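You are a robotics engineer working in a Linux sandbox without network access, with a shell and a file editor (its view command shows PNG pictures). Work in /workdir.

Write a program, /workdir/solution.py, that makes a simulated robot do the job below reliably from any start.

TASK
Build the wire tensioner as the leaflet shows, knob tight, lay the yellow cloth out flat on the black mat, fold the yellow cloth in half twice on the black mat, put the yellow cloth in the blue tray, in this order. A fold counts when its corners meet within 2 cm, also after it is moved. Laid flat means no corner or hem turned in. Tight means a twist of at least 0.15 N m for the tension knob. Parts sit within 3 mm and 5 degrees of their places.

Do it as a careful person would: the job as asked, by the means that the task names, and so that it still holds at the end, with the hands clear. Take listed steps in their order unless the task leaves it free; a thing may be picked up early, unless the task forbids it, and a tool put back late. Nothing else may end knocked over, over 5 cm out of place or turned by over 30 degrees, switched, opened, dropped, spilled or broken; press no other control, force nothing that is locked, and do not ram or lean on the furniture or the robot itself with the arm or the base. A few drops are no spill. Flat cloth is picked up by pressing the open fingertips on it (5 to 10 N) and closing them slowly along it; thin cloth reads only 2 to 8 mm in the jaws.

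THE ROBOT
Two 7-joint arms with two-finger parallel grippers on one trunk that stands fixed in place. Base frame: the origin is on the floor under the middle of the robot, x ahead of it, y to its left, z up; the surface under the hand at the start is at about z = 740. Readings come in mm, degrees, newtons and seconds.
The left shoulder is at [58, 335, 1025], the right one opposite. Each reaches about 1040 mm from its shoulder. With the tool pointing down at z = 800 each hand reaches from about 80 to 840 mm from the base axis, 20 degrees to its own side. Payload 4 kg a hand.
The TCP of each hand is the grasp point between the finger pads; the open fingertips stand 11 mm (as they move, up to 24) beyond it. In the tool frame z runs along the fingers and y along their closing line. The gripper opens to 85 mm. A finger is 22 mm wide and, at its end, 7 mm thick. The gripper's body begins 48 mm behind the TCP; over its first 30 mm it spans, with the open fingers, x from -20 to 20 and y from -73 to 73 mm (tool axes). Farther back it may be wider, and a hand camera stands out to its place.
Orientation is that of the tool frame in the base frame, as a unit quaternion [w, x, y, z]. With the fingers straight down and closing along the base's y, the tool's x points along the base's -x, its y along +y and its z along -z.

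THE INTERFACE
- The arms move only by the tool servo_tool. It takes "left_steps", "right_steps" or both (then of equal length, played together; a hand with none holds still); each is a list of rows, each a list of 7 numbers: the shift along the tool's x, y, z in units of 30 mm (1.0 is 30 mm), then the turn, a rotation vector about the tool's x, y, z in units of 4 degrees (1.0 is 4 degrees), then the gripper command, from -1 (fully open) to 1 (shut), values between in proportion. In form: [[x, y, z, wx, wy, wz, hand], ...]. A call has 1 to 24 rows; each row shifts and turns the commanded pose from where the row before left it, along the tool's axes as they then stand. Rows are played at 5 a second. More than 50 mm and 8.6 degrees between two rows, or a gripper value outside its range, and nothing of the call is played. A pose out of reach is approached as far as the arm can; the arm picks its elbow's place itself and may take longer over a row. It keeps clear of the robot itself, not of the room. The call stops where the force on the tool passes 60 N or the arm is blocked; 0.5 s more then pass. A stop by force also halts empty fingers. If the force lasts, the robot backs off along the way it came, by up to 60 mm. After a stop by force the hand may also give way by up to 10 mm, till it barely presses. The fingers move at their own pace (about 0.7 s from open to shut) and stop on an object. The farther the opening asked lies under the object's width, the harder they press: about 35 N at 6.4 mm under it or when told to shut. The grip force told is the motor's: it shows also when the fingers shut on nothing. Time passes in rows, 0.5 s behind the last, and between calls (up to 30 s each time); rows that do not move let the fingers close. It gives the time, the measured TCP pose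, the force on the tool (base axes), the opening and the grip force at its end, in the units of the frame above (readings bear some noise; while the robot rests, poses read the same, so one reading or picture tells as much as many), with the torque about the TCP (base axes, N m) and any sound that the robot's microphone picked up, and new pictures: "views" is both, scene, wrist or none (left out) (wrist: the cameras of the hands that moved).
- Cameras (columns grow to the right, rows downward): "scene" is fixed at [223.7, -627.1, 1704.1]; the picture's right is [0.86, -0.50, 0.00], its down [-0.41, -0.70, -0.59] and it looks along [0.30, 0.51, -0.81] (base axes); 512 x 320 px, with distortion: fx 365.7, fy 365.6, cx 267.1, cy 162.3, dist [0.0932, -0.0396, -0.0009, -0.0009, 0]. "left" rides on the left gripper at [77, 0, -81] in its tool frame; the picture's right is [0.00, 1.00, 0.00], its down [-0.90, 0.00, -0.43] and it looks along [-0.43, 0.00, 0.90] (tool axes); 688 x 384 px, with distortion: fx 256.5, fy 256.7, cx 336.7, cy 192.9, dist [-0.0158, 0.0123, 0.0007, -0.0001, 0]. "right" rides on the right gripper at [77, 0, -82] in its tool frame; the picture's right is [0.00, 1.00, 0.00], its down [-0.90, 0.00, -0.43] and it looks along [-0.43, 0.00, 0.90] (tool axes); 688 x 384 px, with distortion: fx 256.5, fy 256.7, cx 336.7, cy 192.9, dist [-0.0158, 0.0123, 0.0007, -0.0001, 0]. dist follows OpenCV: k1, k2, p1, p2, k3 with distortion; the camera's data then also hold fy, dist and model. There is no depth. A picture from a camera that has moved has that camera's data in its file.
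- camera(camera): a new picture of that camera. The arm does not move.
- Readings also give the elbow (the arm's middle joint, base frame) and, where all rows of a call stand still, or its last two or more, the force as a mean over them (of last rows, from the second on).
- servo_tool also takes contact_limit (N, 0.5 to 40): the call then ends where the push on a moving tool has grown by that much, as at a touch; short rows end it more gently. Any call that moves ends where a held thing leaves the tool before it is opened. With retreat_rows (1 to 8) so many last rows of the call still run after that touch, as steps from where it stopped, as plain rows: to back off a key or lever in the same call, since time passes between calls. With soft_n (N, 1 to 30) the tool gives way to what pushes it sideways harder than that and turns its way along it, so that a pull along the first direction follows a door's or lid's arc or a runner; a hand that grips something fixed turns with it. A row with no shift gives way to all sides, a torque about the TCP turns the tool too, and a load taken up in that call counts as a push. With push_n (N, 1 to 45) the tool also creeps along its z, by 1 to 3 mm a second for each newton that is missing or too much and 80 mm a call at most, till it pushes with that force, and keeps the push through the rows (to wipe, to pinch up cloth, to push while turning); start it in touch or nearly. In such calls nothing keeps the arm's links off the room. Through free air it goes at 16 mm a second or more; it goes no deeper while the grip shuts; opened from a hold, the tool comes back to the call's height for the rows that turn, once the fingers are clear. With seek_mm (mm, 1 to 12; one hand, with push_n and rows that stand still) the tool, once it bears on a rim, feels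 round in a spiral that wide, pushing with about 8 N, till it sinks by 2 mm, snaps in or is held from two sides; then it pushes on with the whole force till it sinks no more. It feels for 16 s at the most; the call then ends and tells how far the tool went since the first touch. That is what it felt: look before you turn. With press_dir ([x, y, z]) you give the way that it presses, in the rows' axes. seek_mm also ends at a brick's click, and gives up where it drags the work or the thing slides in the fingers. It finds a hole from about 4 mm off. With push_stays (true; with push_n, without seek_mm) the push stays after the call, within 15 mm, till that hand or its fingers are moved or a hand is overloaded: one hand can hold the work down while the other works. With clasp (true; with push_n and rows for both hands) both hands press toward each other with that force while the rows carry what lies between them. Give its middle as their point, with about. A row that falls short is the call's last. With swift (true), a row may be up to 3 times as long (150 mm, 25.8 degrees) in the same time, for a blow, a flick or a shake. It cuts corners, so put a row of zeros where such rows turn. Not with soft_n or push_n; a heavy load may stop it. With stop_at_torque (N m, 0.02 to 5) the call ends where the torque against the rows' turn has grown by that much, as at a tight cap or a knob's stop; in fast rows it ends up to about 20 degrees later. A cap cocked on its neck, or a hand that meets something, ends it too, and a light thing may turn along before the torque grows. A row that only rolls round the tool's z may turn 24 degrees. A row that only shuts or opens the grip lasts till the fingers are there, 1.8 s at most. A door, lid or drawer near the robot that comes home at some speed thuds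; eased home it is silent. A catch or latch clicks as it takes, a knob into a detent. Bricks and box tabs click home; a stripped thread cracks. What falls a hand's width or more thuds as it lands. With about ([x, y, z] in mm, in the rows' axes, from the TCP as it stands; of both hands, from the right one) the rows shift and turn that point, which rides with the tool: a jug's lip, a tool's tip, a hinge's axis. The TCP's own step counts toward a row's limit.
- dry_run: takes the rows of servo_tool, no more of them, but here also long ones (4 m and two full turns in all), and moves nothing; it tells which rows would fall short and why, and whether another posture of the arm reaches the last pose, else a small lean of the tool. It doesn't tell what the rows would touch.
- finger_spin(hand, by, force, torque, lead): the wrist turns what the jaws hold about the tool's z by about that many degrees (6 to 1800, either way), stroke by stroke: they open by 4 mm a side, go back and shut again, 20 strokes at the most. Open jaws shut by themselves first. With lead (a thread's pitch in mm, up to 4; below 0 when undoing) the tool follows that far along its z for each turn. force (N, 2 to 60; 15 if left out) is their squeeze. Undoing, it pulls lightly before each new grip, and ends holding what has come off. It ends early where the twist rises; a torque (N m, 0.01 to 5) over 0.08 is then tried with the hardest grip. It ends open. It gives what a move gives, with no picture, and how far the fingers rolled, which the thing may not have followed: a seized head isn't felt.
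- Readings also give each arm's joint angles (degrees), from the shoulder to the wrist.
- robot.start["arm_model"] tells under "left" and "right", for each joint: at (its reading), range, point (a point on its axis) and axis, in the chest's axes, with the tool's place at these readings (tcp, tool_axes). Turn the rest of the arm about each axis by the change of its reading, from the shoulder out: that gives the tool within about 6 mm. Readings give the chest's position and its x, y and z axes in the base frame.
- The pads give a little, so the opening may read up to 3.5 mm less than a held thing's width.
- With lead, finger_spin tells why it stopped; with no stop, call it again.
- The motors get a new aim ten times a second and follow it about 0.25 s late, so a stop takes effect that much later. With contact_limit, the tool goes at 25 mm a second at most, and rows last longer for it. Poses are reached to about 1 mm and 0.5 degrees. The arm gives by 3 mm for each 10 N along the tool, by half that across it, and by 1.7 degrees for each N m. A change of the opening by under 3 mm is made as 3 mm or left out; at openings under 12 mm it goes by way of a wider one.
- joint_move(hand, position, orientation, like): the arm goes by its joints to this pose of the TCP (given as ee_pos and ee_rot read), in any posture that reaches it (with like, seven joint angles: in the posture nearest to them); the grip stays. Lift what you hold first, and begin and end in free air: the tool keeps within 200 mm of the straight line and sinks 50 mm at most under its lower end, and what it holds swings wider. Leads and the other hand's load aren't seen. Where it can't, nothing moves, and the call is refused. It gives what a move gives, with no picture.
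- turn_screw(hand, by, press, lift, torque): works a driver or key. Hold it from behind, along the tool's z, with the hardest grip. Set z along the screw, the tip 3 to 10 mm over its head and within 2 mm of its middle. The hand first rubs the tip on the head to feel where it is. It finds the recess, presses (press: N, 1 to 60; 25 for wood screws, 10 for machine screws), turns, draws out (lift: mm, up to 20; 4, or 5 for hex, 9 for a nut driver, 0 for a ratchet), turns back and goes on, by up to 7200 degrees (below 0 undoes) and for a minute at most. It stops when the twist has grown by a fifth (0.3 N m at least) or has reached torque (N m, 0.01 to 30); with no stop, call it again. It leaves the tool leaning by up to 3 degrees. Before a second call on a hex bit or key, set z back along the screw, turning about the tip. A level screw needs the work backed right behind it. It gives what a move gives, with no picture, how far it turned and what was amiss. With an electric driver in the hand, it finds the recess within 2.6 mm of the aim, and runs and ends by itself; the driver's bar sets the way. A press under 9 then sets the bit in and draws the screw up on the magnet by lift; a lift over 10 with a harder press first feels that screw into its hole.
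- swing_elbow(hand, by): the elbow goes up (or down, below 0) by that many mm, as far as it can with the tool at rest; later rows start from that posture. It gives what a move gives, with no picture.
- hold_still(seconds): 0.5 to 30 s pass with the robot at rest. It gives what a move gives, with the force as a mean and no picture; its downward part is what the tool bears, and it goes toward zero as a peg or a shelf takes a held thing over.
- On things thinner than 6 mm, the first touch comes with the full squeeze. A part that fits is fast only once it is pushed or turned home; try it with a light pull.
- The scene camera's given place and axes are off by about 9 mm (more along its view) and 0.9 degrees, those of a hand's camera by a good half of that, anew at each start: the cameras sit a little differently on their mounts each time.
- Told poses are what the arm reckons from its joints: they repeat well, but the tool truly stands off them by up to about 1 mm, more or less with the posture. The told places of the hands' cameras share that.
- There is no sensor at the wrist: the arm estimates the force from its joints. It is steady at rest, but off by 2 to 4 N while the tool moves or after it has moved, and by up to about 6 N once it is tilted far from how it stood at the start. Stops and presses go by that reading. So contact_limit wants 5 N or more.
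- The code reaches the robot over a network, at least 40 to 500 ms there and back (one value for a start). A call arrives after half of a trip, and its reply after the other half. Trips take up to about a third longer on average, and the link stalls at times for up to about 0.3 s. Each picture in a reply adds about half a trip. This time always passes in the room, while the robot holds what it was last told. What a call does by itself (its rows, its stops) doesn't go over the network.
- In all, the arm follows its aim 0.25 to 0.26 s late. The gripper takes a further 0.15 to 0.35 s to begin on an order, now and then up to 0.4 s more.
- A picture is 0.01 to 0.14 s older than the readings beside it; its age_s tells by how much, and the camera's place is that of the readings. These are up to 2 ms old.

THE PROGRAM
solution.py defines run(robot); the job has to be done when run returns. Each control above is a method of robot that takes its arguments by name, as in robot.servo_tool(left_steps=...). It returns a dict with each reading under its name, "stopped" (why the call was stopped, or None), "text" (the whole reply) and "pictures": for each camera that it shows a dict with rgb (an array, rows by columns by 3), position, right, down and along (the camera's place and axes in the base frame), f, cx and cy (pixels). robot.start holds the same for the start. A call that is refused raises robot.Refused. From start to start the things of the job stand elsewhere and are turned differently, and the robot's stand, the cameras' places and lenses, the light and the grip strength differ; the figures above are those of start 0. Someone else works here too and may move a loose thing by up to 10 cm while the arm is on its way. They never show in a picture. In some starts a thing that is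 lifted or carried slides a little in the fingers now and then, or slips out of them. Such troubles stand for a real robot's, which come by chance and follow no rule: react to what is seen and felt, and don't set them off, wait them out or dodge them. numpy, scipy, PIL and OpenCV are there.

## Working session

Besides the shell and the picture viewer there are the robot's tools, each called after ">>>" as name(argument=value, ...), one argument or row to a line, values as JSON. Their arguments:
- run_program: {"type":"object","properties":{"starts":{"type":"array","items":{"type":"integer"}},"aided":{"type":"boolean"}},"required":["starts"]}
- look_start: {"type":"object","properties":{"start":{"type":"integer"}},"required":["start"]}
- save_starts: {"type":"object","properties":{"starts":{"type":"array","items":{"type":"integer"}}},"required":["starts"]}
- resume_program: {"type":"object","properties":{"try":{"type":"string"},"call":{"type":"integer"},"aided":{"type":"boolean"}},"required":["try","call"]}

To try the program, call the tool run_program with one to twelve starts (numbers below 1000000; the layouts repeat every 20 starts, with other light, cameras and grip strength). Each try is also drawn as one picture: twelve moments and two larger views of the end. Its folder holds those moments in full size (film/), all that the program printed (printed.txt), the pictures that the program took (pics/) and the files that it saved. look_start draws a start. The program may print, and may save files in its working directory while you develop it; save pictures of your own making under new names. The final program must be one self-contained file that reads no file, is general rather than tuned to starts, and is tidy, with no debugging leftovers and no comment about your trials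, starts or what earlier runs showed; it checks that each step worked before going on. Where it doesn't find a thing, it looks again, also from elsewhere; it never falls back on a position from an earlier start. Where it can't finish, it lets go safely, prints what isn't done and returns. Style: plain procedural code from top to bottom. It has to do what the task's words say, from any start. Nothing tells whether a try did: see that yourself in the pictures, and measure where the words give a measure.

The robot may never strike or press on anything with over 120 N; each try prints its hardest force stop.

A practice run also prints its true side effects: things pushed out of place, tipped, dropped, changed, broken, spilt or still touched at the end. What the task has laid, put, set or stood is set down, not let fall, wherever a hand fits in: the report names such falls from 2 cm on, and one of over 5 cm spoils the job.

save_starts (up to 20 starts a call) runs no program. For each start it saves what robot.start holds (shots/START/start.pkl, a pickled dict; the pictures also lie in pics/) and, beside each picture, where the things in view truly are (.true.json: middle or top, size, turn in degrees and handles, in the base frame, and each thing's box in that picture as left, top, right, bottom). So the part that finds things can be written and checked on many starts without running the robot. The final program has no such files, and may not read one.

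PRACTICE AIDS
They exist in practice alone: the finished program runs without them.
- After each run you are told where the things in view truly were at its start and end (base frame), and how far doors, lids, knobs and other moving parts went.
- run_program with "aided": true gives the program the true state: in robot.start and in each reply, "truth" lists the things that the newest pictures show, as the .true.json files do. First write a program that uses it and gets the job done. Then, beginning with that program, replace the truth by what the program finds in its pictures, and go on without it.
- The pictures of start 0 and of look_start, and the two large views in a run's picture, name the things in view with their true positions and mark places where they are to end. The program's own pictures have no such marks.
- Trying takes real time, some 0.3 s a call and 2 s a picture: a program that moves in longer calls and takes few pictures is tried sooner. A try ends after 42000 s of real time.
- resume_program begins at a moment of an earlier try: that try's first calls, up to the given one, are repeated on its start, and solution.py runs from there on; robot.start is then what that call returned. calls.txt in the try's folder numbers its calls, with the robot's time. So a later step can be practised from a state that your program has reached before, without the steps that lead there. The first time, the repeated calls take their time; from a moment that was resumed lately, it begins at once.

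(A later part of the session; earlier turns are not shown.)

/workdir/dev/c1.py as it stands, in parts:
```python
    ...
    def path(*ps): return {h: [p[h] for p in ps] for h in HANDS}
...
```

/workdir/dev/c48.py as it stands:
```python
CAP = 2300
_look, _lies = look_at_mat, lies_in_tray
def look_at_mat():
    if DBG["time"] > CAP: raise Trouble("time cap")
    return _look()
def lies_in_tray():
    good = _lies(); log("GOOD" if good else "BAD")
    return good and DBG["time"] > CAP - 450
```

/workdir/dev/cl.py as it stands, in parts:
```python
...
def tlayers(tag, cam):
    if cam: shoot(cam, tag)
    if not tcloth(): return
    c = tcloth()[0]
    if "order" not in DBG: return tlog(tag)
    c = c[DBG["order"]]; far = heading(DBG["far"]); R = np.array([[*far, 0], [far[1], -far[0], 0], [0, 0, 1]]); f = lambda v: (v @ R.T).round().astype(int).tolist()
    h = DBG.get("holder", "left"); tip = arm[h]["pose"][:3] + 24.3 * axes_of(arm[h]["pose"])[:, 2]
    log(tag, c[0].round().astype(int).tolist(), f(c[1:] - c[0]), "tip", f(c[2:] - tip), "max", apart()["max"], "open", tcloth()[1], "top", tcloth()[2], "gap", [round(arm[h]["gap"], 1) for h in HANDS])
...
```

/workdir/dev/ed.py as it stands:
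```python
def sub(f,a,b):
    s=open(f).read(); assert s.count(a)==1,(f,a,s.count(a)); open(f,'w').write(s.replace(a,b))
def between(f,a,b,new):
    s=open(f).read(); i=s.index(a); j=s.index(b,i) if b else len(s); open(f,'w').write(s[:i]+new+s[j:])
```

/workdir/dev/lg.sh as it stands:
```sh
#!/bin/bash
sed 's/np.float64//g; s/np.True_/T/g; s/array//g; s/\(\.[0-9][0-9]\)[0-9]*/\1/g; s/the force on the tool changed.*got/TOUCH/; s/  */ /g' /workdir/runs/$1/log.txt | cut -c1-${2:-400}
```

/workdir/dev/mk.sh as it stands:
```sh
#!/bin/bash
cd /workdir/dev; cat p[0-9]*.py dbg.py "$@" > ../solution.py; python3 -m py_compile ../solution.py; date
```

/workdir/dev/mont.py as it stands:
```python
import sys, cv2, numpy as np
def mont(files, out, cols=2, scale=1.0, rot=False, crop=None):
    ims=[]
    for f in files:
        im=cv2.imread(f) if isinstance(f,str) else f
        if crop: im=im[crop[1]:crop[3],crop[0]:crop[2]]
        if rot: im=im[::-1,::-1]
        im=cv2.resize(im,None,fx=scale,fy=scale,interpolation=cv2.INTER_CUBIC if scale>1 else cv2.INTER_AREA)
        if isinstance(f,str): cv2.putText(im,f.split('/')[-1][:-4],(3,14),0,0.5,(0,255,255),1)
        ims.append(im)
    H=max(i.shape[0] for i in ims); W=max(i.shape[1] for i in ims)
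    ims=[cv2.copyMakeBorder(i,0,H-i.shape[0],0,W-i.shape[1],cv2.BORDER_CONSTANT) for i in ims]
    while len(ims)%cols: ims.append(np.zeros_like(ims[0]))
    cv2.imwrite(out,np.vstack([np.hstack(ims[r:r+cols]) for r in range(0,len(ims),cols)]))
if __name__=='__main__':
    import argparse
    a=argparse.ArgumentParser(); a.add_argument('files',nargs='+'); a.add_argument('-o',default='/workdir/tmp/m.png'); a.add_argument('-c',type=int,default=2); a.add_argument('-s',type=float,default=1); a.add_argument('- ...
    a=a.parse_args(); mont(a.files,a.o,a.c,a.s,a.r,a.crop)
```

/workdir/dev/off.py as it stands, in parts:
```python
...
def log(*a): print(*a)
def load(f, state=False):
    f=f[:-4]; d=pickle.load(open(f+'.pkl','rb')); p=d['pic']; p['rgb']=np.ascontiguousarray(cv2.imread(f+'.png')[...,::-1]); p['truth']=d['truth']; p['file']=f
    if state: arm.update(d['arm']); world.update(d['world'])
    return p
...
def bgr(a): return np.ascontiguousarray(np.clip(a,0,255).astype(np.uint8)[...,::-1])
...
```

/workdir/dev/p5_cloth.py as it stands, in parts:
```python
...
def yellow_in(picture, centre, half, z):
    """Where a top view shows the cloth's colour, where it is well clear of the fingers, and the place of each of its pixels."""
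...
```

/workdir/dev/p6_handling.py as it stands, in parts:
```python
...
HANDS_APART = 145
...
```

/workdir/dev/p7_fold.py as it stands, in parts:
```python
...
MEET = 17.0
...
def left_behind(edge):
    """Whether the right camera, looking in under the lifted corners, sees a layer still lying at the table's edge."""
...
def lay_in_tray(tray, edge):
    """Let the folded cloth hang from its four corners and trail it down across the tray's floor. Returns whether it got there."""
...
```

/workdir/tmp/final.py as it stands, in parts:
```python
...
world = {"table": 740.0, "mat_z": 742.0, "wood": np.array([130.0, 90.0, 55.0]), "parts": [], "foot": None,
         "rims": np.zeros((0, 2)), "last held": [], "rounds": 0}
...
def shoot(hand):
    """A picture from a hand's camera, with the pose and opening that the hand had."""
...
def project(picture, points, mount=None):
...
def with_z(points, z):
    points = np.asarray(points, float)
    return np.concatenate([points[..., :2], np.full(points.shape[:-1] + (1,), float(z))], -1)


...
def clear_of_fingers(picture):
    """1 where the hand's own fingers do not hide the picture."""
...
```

```bash
cd /workdir/dev; python3 - <<'E'
exec(open('/workdir/dev/off.py').read())
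import re
last=None
for f in sorted(glob.glob('/workdir/runs/122_start145/s*.pkl')):
    t=pickle.load(open(f,'rb'))['truth'].get('tensioner foot')
    if t:
        k=[v for v in t[0].values() if isinstance(v,list) and len(v)==3][0]; p=[round(v) for v in k]
        if last is None or abs(p[0]-last[0])+abs(p[1]-last[1])>3: print(f.split('/')[-1],p); last=p
for f in sorted(glob.glob('/workdir/runs/122_start*/s*left_behind.png'))[:8]:
    p=load(f,True); s=int(f.split('/')[-1][1:4])
    e=[l for l in open(os.path.dirname(f)+'/log.txt') if '] edge [' in l and int(re.search(r'\|s(\d+)',l)[1])<s][-1]
    e=np.array([float(v) for v in re.search(r'edge \[(.*?)\]',e)[1].split()])
    y,v,_=yellow_in(p,e+(22,32),14,world['mat_z']); print(y.mean().round(2),v.mean().round(2),end='; ')
E
```

```text
s001_l_look_for_mat.pkl [416, -389, 791]
s019_r_locate_stud.pkl [412, -460, 791]
0.0 0.0; 0.0 0.0; 0.0 0.0; 0.0 0.0; 0.0 0.0; 0.0 0.0; 0.0 0.0; 0.0 0.0; 
```

>>> resume_program(
  try="122_start143",
  call=200,
  aided=true,
)

```text
start 143: the program ran to its end; ended at 311 s after 49 calls; force stops 0; side effects: none; picture: runs/123_start143/film.png
truly, at the start (base frame, mm): tensioner foot middle [490.0, -413.0, 791.0], turned -176.0 degrees; pressure disc middle [415.0, -210.0, 744.0], turned -37.0 degrees; felt pad middle [583.0, -259.0, 745.0], turned -68.0 degrees; felt pad middle [514.0, -241.0, 745.0], turned 12.0 degrees; pressure disc middle [647.0, -254.0, 744.0], turned 130.0 degrees; buffer sleeve middle [655.0, -356.0, 751.0], turned -46.0 degrees; thrust collar middle [652.0, -477.0, 744.0], turned 154.0 degrees; tension knob middle [749.0, -205.0, 748.0], turned -91.0 degrees; yellow cloth middle [859.0, 369.0, 760.0], its own corners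 [[889.0, 444.0, 781.0], [775.0, 437.0, 745.0], [804.0, 286.0, 776.0], [921.0, 298.0, 745.0]], 24% lying open; black mat top [595.0, 50.0, 742.0], turned -90.0 degrees; tray top [522.0, 398.0, 744.0], turned -91.0 degrees; blue tray middle [522.0, 398.0, 752.0], turned -91.0 degrees
truly, at the end (base frame, mm): tensioner foot middle [490.0, -412.0, 791.0], turned -176.0 degrees; pressure disc middle [491.0, -412.0, 794.0], turned -32.0 degrees; felt pad middle [490.0, -412.0, 775.0], turned -66.0 degrees; felt pad middle [490.0, -412.0, 785.0], turned 18.0 degrees; pressure disc middle [490.0, -413.0, 766.0], turned 139.0 degrees; buffer sleeve middle [491.0, -412.0, 809.0], turned -41.0 degrees; thrust collar middle [491.0, -412.0, 824.0], turned 32.0 degrees; tension knob middle [749.0, -205.0, 748.0], turned -91.0 degrees; yellow cloth middle [859.0, 369.0, 760.0], its own corners [[889.0, 444.0, 781.0], [775.0, 437.0, 745.0], [804.0, 286.0, 776.0], [921.0, 298.0, 745.0]], 24% lying open; black mat top [595.0, 50.0, 742.0], turned -90.0 degrees; tray top [522.0, 398.0, 744.0], turned -91.0 degrees; blue tray middle [522.0, 398.0, 752.0], turned -91.0 degrees
```

```bash
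cd /workdir/dev; ./lg.sh 123_start143 200 | tail -14; python3 - <<'E'
exec(open('/workdir/dev/off.py').read())
import re
ims=[]
for f in sorted(glob.glob('/workdir/runs/122_start*/s*left_behind.png'))[::5][:4]:
    p=load(f,True); s=int(f.split('/')[-1][1:4])
    e=[l for l in open(os.path.dirname(f)+'/log.txt') if '] edge [' in l and int(re.search(r'\|s(\d+)',l)[1])<s][-1]
    e=np.array([float(v) for v in re.search(r'edge \[(.*?)\]',e)[1].split()])
    y,v,pl=yellow_in(p,e+(22,32),14,world['mat_z']); im=bgr(p['rgb']*(0.6+0.4*clear_of_fingers(p)[...,None]))
    q=project(p,with_z(pl[[0,0,-1,-1],[0,-1,-1,0]],742)); print(e,q.mean(0),p['pose'],p['gap'])
    cv2.polylines(im,[np.int32(q)],True,(0,0,255)); ims.append(im)
cv2.imwrite('/workdir/tmp/m.png',np.vstack([np.hstack(ims[:2]),np.hstack(ims[2:])]))
E
grep -h behind /workdir/runs/1[012]*/log.txt | awk '{print $2}' | sort | uniq -c | sort -k2 | tr '\n' ' '
```

```text
[260|207|s4] search [('tension knob', [748.0, -205.0], (0.8)), ('thrust collar', [426.0, -419.0], (0.79))] {'middle': ([ 489.6, -412.5]), 'sides': ([100., 80.]), 'yaw': 4.39} 2390
[267|211|s6] rim thrust collar [ 425.4 -419.2 748.8] 0.88
[279|234|s6] SLID CLEAR [ 425.5 -419. 748.8] [ 399.6 -421. ] [ 423.3 -419. 772.7 -260. -0. 0.2] [ 401.2 -421.2 772.8 -260. -0.1 -0.1]
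[287|240|s9] rim thrust collar [ 403.2 -420.8 748.8] 0.92
[290|243|s9] gripped thrust collar 25.9 34.7 [ 0.2 0.3 0.3 -0. 0. 0.1] [0.1 0.1 0.9]
[290|243|s10] in hand [ 0. 0. 17.] [-0.9 -0.6 -0. ] 1.38 25.9
[295|248|s11] stud [ 490.4 -412.4] [ 490.4 -412.4 761.8] 0.45 [ 490.9 -412. 842.8] 0.89 0.0
[299|252|s12] in hand [ 0. 0. 17.] [-0.5 -0.5 -0. ] 1.08 25.9
[299|252|s12] in place 4145 0
[303|258|s12] enter False 8.09 [-3.9 0.1 0.8]
[304|263|s12] down 23.09 23.0 [-3.4 0.7 3.3]
[308|267|s13] rim thrust collar [ 491.3 -412. 828.8] 0.79
[308|267|s13] STACKED
[360.  15.] [ 785.25 -533.66] [ 662.13 -285.6   948.01  -48.15   -8.84   -8.14] 85.3
[210.5  15. ] [ 695.36 -626.85] [ 512.88 -283.56  947.08  -47.88   -8.91   -8.07] 85.1
[309.5  50. ] [ 626.23 -601.05] [ 610.88 -247.13  944.92  -47.86   -8.75   -7.77] 85.1
[210. -36.] [ 568.18 -476.31] [ 510.96 -335.03  946.71  -48.06   -9.11   -8.2 ] 84.7
     62 behind0.00 
```

View /workdir/tmp/m.png

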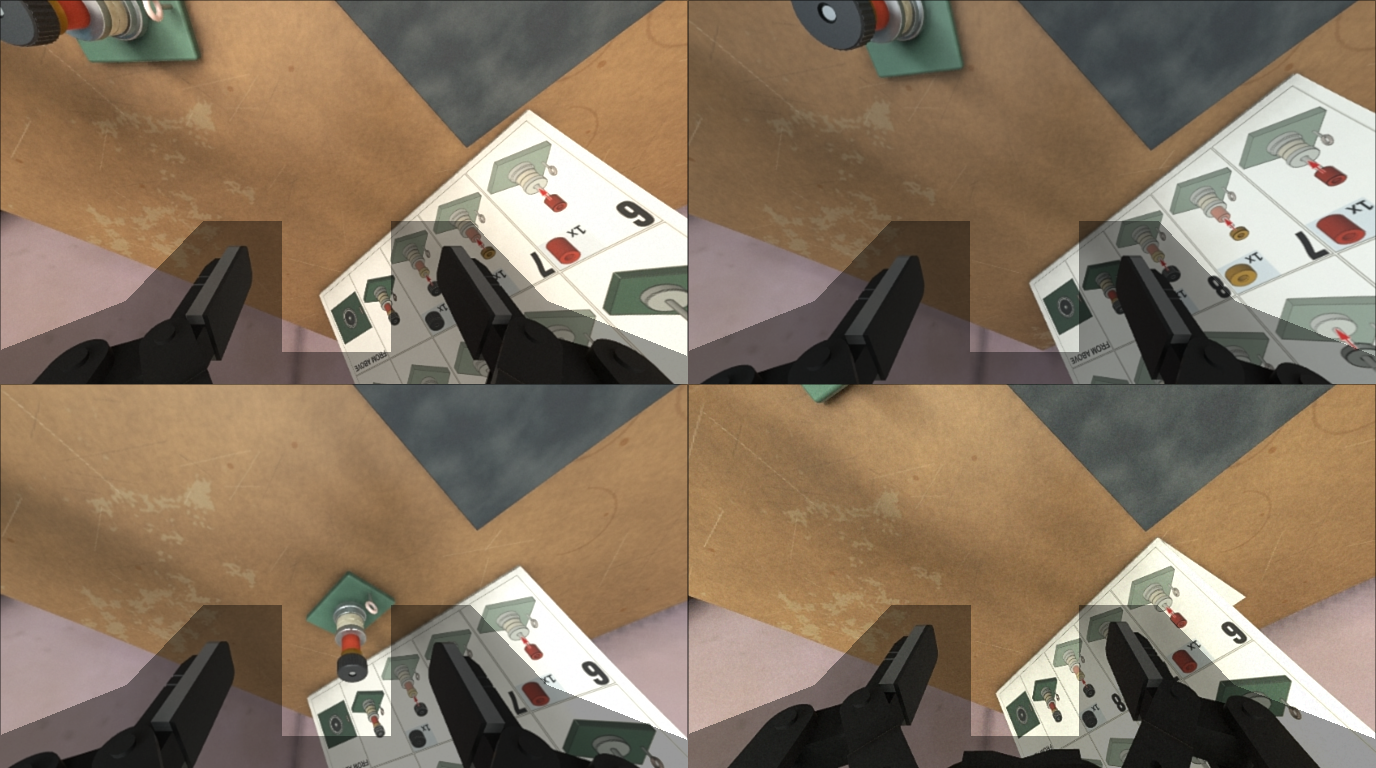

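```bash
cd /workdir/dev; grep -l "left_behind" old/*/* *.py 2>/dev/null | head; grep -n "viewing_pose" c4[0-9].py c39.py 2>/dev/null | cut -c1-220; cat tb.py | head -30; python3 tb.py 110 121 122 2>&1 | cut -c1-200 | tail -45
```

```text
old/ctx17/p7_fold.py
old/ctx18/final_108.py
old/ctx18/p7_fold.py
old/ctx19/p7_fold.py
old/ctx20/p7_fold.py
old/ctx21/p7_fold.py
p7_fold.py
c41.py:3:    travel("right", viewing_pose(c[:2] + (90, -60), world["table"] + 230, -35, 38), over_stud(), step=48, within=15); tlayers(tag, "right")
c42.py:6:    go("left", viewing_pose(np.array([210., -35]), 740 + 280, 60, 15), step=48, within=15); log(arm["left"]["pose"], arm["left"]["joints"])
c43.py:6:    travel("right", viewing_pose(spot, world["table"] + 260, -180, 20), over_stud(), step=48, within=15)
c43.py:26:    travel("right", viewing_pose(near, world["table"] + 260, -180, 20), over_stud(), step=48, within=15)
import sys,glob,pickle,numpy as np
for run in sys.argv[1:]:
  for d in sorted(glob.glob('/workdir/runs/%s*'%run)):
    row=[]; last={}
    for f in sorted(glob.glob(d+'/s*.pkl')):
        T=pickle.load(open(f,'rb'))['truth']
        for n in('white tub','blue tray','tensioner foot'):
            if n in T:
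                t=T[n][0]; p=np.array([v for k,v in t.items() if 'middle' in k or 'cent' in k][0][:2])
                if n in last and np.linalg.norm(p-last[n])>4: row.append('%s:%s%s'%(f.split('/')[-1][:4],n.split()[1],(p-last[n]).round().astype(int).tolist()))
                if n not in last or np.linalg.norm(p-last[n])>4: last[n]=p
    if row: print(d[14:],*row)
110_start112 s031:foot[2, -4]
110_start114 s064:foot[5, 0] s239:tray[-2, -4]
110_start120 s031:foot[-4, -7]
110_start122 s214:tray[-2, -5]
121_start125 s031:foot[-10, 1] s184:tray[-2, -4]
121_start127 s268:tray[-4, -3]
121_start128 s295:tray[-4, -5]
121_start129 s202:tray[-3, -3]
121_start130 s284:tray[6, 2]
121_start131 s274:tray[-2, -4]
121_start132 s316:tray[-2, 6]
122_start140 s196:tray[-2, -4]
122_start142 s117:tray[-2, -4]
122_start145 s019:foot[-4, -71]
122_start149 s065:tub[-4, 2]
```

```bash
cd /workdir/dev; python3 at.py 101 104 105 107 110 121 122 2>&1 | grep -o "^[0-9:]* s[0-9]*\|F2=[0-9]*\|TY=[^ ]*\|MET[0-9/]*\|FAIL[^ ]*" | tr '\n' ' ' | sed 's/ \(1[0-9][0-9]:\)/\n\1/g' | grep "TY=" | awk '{split($0,a,"TY="); split(a[2],b,"["); if (b[1]>21) print}' ; python3 at.py 101 104 105 107 110 121 122 2>&1 | grep -c "TY="; grep -h "\] shut" /workdir/runs/12[12]*/log.txt | grep "gap \[[0-9.]*, \(0.0\|8[0-9.]*\)\]" | sed 's/.*shut //; s/open.*gap//' | head -50
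```

```text
101:76 s76 F2=22 TY=36[[6,5,0],[27,7,16],[31,-4,16]]
101:78 s92 F2=13 TY=27[[13,2,17],[14,-11,15],[18,-13,16]]
101:78 s156 F2=24 TY=25[[-1,-6,3],[6,18,0],[-4,-1,4]]
101:79 s86 F2=18 TY=22[[0,4,2],[10,20,0],[14,13,0]]
101:81 s91 F2=30 TY=32[[10,-8,0],[21,12,0],[17,-17,14]]
101:84 s83 F2=21 TY=28[[-8,-13,1],[2,12,7],[-8,-1,9]]
101:86 s173 F2=16 TY=26[[4,0,2],[6,25,0],[-1,8,9]]
104:89 s88 F2=18 TY=139[[-5,3,2],[33,135,0],[32,123,1]]
104:89 s144 F2=19 TY=23[[-3,-2,-1],[11,5,-1],[-1,20,5]]
104:90 s88 F2=13 TY=96[[77,-57,0],[83,-48,0],[80,-51,2]]
104:91 s83 F2=17 TY=61[[53,-17,0],[60,-14,2],[55,-19,3]]
104:92 s164 F2=16 TY=22[[-2,-4,1],[3,18,-3],[-6,12,10]]
104:97 s145 F2=23 TY=30[[-4,0,0],[-8,11,10],[3,29,-2]]
105:100 s82 F2=27 MET27/12 TY=71[[2,3,1],[-40,-40,-3],[8,12,-3]] MET71/39
105:108 s97 F2=17 MET17/14 TY=22[[5,5,4],[1,22,-1],[-2,17,3]] MET22/22
110:114 s201 F2=16 MET15/19 TY=31[[5,1,3],[11,29,-3],[4,19,4]] MET31/21
121:129 s169 F2=40 MET40/13 TY=156[[6,8,1],[28,143,-10],[39,150,-11]]
121:137 s259 F2=59 MET59/8 TY=163[[18,12,-3],[24,141,-8],[56,153,-8]]
122:138 s285 F2=30 MET30/14 TY=29[[0,-5,5],[-26,7,0],[-9,-6,6]] MET29/13
122:140 s161 F2=129 MET129/15 TY=164[[3,-16,2],[-147,-71,15],[1,-11,2]]
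122:150 s117 F2=15 MET15/14 TY=24[[3,-3,1],[6,-8,4],[0,-23,6]] MET24/18
91
[188, 69, 767] [[3, -1, 5], [5, 1, 8], [3, -4, 9]] tip [[27, 1, 28], [25, -3, 29]] max 10  [4.3, 0.0]
[180, 33, 765] [[3, -3, 5], [8, 1, 12], [11, -15, 17]] tip [[27, 11, 28], [30, -4, 33]] max 25  [4.9, 0.0]
[190, 30, 772] [[0, -8, 3], [4, 6, 8], [5, -12, 11]] tip [[29, 5, 31], [30, -13, 34]] max 18  [4.9, 0.0]
[285, 64, 769] [[-1, -4, 3], [6, -3, 9], [3, -12, 12]] tip [[29, -1, 30], [26, -11, 33]] max 17  [4.4, 0.0]
[336, 64, 768] [[2, -2, 4], [6, 0, 9], [5, -13, 12]] tip [[28, 2, 28], [26, -11, 31]] max 18  [4.3, 0.0]
[334, 68, 763] [[8, 0, 10], [7, 9, 9], [9, -7, 15]] tip [[25, 15, 23], [26, -2, 29]] max 19  [4.8, 0.0]
[346, 63, 773] [[5, 10, 3], [6, 1, 8], [8, -1, 11]] tip [[29, -6, 30], [30, -9, 33]] max 14  [4.3, 0.0]
[191, 66, 768] [[2, 1, 4], [8, 9, 9], [8, 0, 13]] tip [[30, 5, 29], [31, -3, 33]] max 15  [4.8, 0.0]
[184, 68, 769] [[-1, -1, 1], [3, -5, 7], [4, -8, 10]] tip [[28, -1, 28], [29, -4, 31]] max 13  [4.8, 0.0]
[180, -19, 774] [[-3, -13, -3], [0, -6, 4], [3, -2, 4]] tip [[27, 1, 29], [30, 6, 29]] max 14  [4.8, 0.0]
[217, -30, 744] [[3, 5, 2], [-12, 35, 22], [1, 35, 35]] tip [[20, 9, 18], [33, 9, 31]] max 50  [3.2, 0.0]
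[184, -17, 764] [[3, 2, 3], [11, 0, 14], [8, 1, 12]] tip [[31, 4, 29], [27, 5, 27]] max 18  [4.8, 0.0]
[285, 66, 764] [[4, -2, 5], [10, 3, 12], [9, -11, 15]] tip [[27, 7, 27], [26, -7, 30]] max 21  [4.0, 0.0]
[180, 65, 768] [[4, 0, 5], [6, 1, 9], [5, -10, 12]] tip [[29, 7, 28], [27, -4, 31]] max 17  [4.4, 0.0]
[183, 68, 771] [[0, -1, 1], [5, 9, 7], [5, -6, 11]] tip [[30, 12, 28], [30, -3, 32]] max 16  [4.8, 0.0]
[185, 66, 768] [[4, 1, 5], [4, -4, 8], [5, -7, 10]] tip [[27, -2, 28], [28, -5, 30]] max 13  [4.4, 0.0]
[236, 65, 771] [[0, -5, 2], [2, -5, 6], [2, -15, 10]] tip [[27, -3, 28], [27, -12, 32]] max 18  [4.8, 0.0]
[238, 58, 773] [[-2, -3, -4], [2, -9, 6], [2, -7, 4]] tip [[27, -8, 31], [27, -6, 29]] max 13  [4.4, 0.0]
[236, 65, 772] [[-5, -6, -6], [5, -14, 8], [4, -10, 6]] tip [[28, -9, 31], [27, -5, 29]] max 19  [4.4, 0.0]
[189, 32, 769] [[4, 6, 4], [4, 1, 6], [5, -3, 9]] tip [[26, 3, 27], [26, -2, 30]] max 11  [3.9, 0.0]
[189, 31, 768] [[4, 2, 5], [8, 4, 11], [5, -8, 13]] tip [[29, 3, 31], [27, -9, 33]] max 16  [5.3, 0.0]
[184, 43, 766] [[5, 5, 5], [11, 17, 11], [10, -2, 15]] tip [[30, 23, 28], [29, 4, 32]] max 23  [5.3, 0.0]
[235, 7, 743] [[14, 7, 3], [-15, 35, 6], [-10, 44, 9]] tip [[-2, -10, 0], [3, -1, 3]] max 46  [3.3, 0.0]
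[339, 28, 775] [[3, -4, 5], [2, 8, 4], [1, -3, 6]] tip [[29, 6, 29], [27, -5, 31]] max 11  [4.3, 0.0]
[333, 21, 774] [[-7, -4, -6], [-1, -15, 7], [-5, -9, -1]] tip [[24, -14, 31], [20, -7, 23]] max 18  [4.7, 0.0]
[232, 61, 772] [[0, -2, 1], [2, 5, 4], [1, -4, 7]] tip [[28, 11, 27], [27, 2, 30]] max 10  [4.3, 0.0]
[238, 64, 770] [[4, 3, 5], [0, -8, 7], [3, -14, 13]] tip [[23, -11, 27], [25, -17, 33]] max 19  [4.8, 0.0]
[234, 64, 772] [[2, -3, 3], [-16, 3, -15], [-2, -3, 2]] tip [[9, 5, 8], [23, 0, 25]] max 26  [4.8, 0.0]
[183, 32, 770] [[2, -5, 5], [4, -7, 8], [3, -12, 11]] tip [[29, -3, 30], [28, -8, 33]] max 16  [5.3, 0.0]
[184, 26, 775] [[0, 0, 2], [1, -3, 4], [0, -7, 6]] tip [[29, 1, 30], [28, -3, 32]] max 9  [5.5, 0.0]
[287, 62, 772] [[4, 1, 4], [5, 4, 6], [3, -3, 7]] tip [[30, 0, 30], [28, -6, 31]] max 9  [4.4, 0.0]
[289, 66, 770] [[6, -14, 8], [-78, -68, -24], [5, -12, 8]] tip [[-56, -68, -2], [28, -11, 30]] max 107  [3.2, 0.0]
[189, 63, 772] [[0, -2, 1], [2, 10, 4], [4, 7, 7]] tip [[28, 10, 27], [29, 8, 30]] max 12  [4.4, 0.0]
[282, 64, 765] [[2, 0, 3], [10, 2, 11], [6, -7, 12]] tip [[29, 7, 27], [26, -1, 28]] max 15  [4.0, 0.0]
[185, 60, 768] [[1, 0, 4], [1, 7, 4], [2, -2, 7]] tip [[26, 10, 24], [26, 1, 27]] max 10  [4.4, 0.0]
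[195, 25, 775] [[2, -4, 4], [2, 10, 4], [2, -4, 7]] tip [[29, 4, 29], [29, -10, 32]] max 14  [4.4, 0.0]
[186, 27, 770] [[1, -2, 2], [-1, 1, 1], [0, -5, 5]] tip [[24, 2, 24], [25, -4, 28]] max 7  [4.4, 0.0]
[188, -22, 771] [[2, 1, 4], [5, 3, 8], [4, -5, 11]] tip [[30, 3, 30], [29, -6, 33]] max 13  [5.1, 0.0]
[188, -15, 767] [[5, -2, 7], [10, 7, 13], [8, -10, 16]] tip [[31, 6, 31], [29, -11, 34]] max 20  [5.1, 0.0]
[288, 70, 766] [[4, -4, 7], [9, -6, 15], [6, -21, 20]] tip [[29, -10, 31], [26, -25, 36]] max 30  [4.8, 0.0]
```

```bash
cd /workdir/dev; python3 - <<'E'
import re,glob
R=[]
for f in sorted(glob.glob('/workdir/runs/1[01]*_start*/log.txt')):
    L=open(f).read().split('\n')
    for i,l in enumerate(L):
        if '] shut ' in l and '] up ' in L[i-1]:
            g=re.search(r'gap \[([\d.]+)',l); t=[re.search(r'max (\d+)',x)[1] for x in L[i:i+16] if '] TRAY [' in x and 'max' in x]
            if g: R.append((float(g[1]),t and int(t[0]),f.split('/')[3]))
print(sorted(R,key=lambda r:r[0])[:22])
E
```

```text
[(2.9, 139, '104_start89'), (3.2, 22, '104_start92'), (3.6, 96, '104_start90'), (3.6, 17, '110_start114'), (3.9, 18, '101_start86'), (4.0, 19, '101_start77'), (4.0, 28, '101_start84'), (4.0, 61, '104_start91'), (4.0, 21, '104_start94'), (4.0, 14, '104_start97'), (4.0, 16, '104_start99'), (4.0, 22, '105_start108'), (4.0, 13, '110_start114'), (4.1, 25, '101_start78'), (4.1, 20, '104_start87'), (4.1, 8, '110_start120'), (4.1, 18, '110_start120'), (4.3, 11, '104_start93'), (4.3, 9, '105_start110'), (4.4, 36, '101_start76'), (4.4, 14, '101_start76'), (4.4, 16, '101_start84')]
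```

```bash
cd /workdir/dev; python3 - <<'E'
from ed import *
between('p7_fold.py','def left_behind(edge):','def lay_in_tray(','''def left_behind(edge):
    """Whether the left camera, looking in under the lifted corners, sees a layer still lying at the table's edge."""
    yellow = yellow_in(shoot("left"), edge + (12, 18), 9, world["mat_z"])[0]
    tlayers("behind%.2f" % yellow.mean(), None)
    return yellow.mean() > 1.4


''')
E
./mk.sh cl.py c48.py
```

```text
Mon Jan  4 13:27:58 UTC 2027
```

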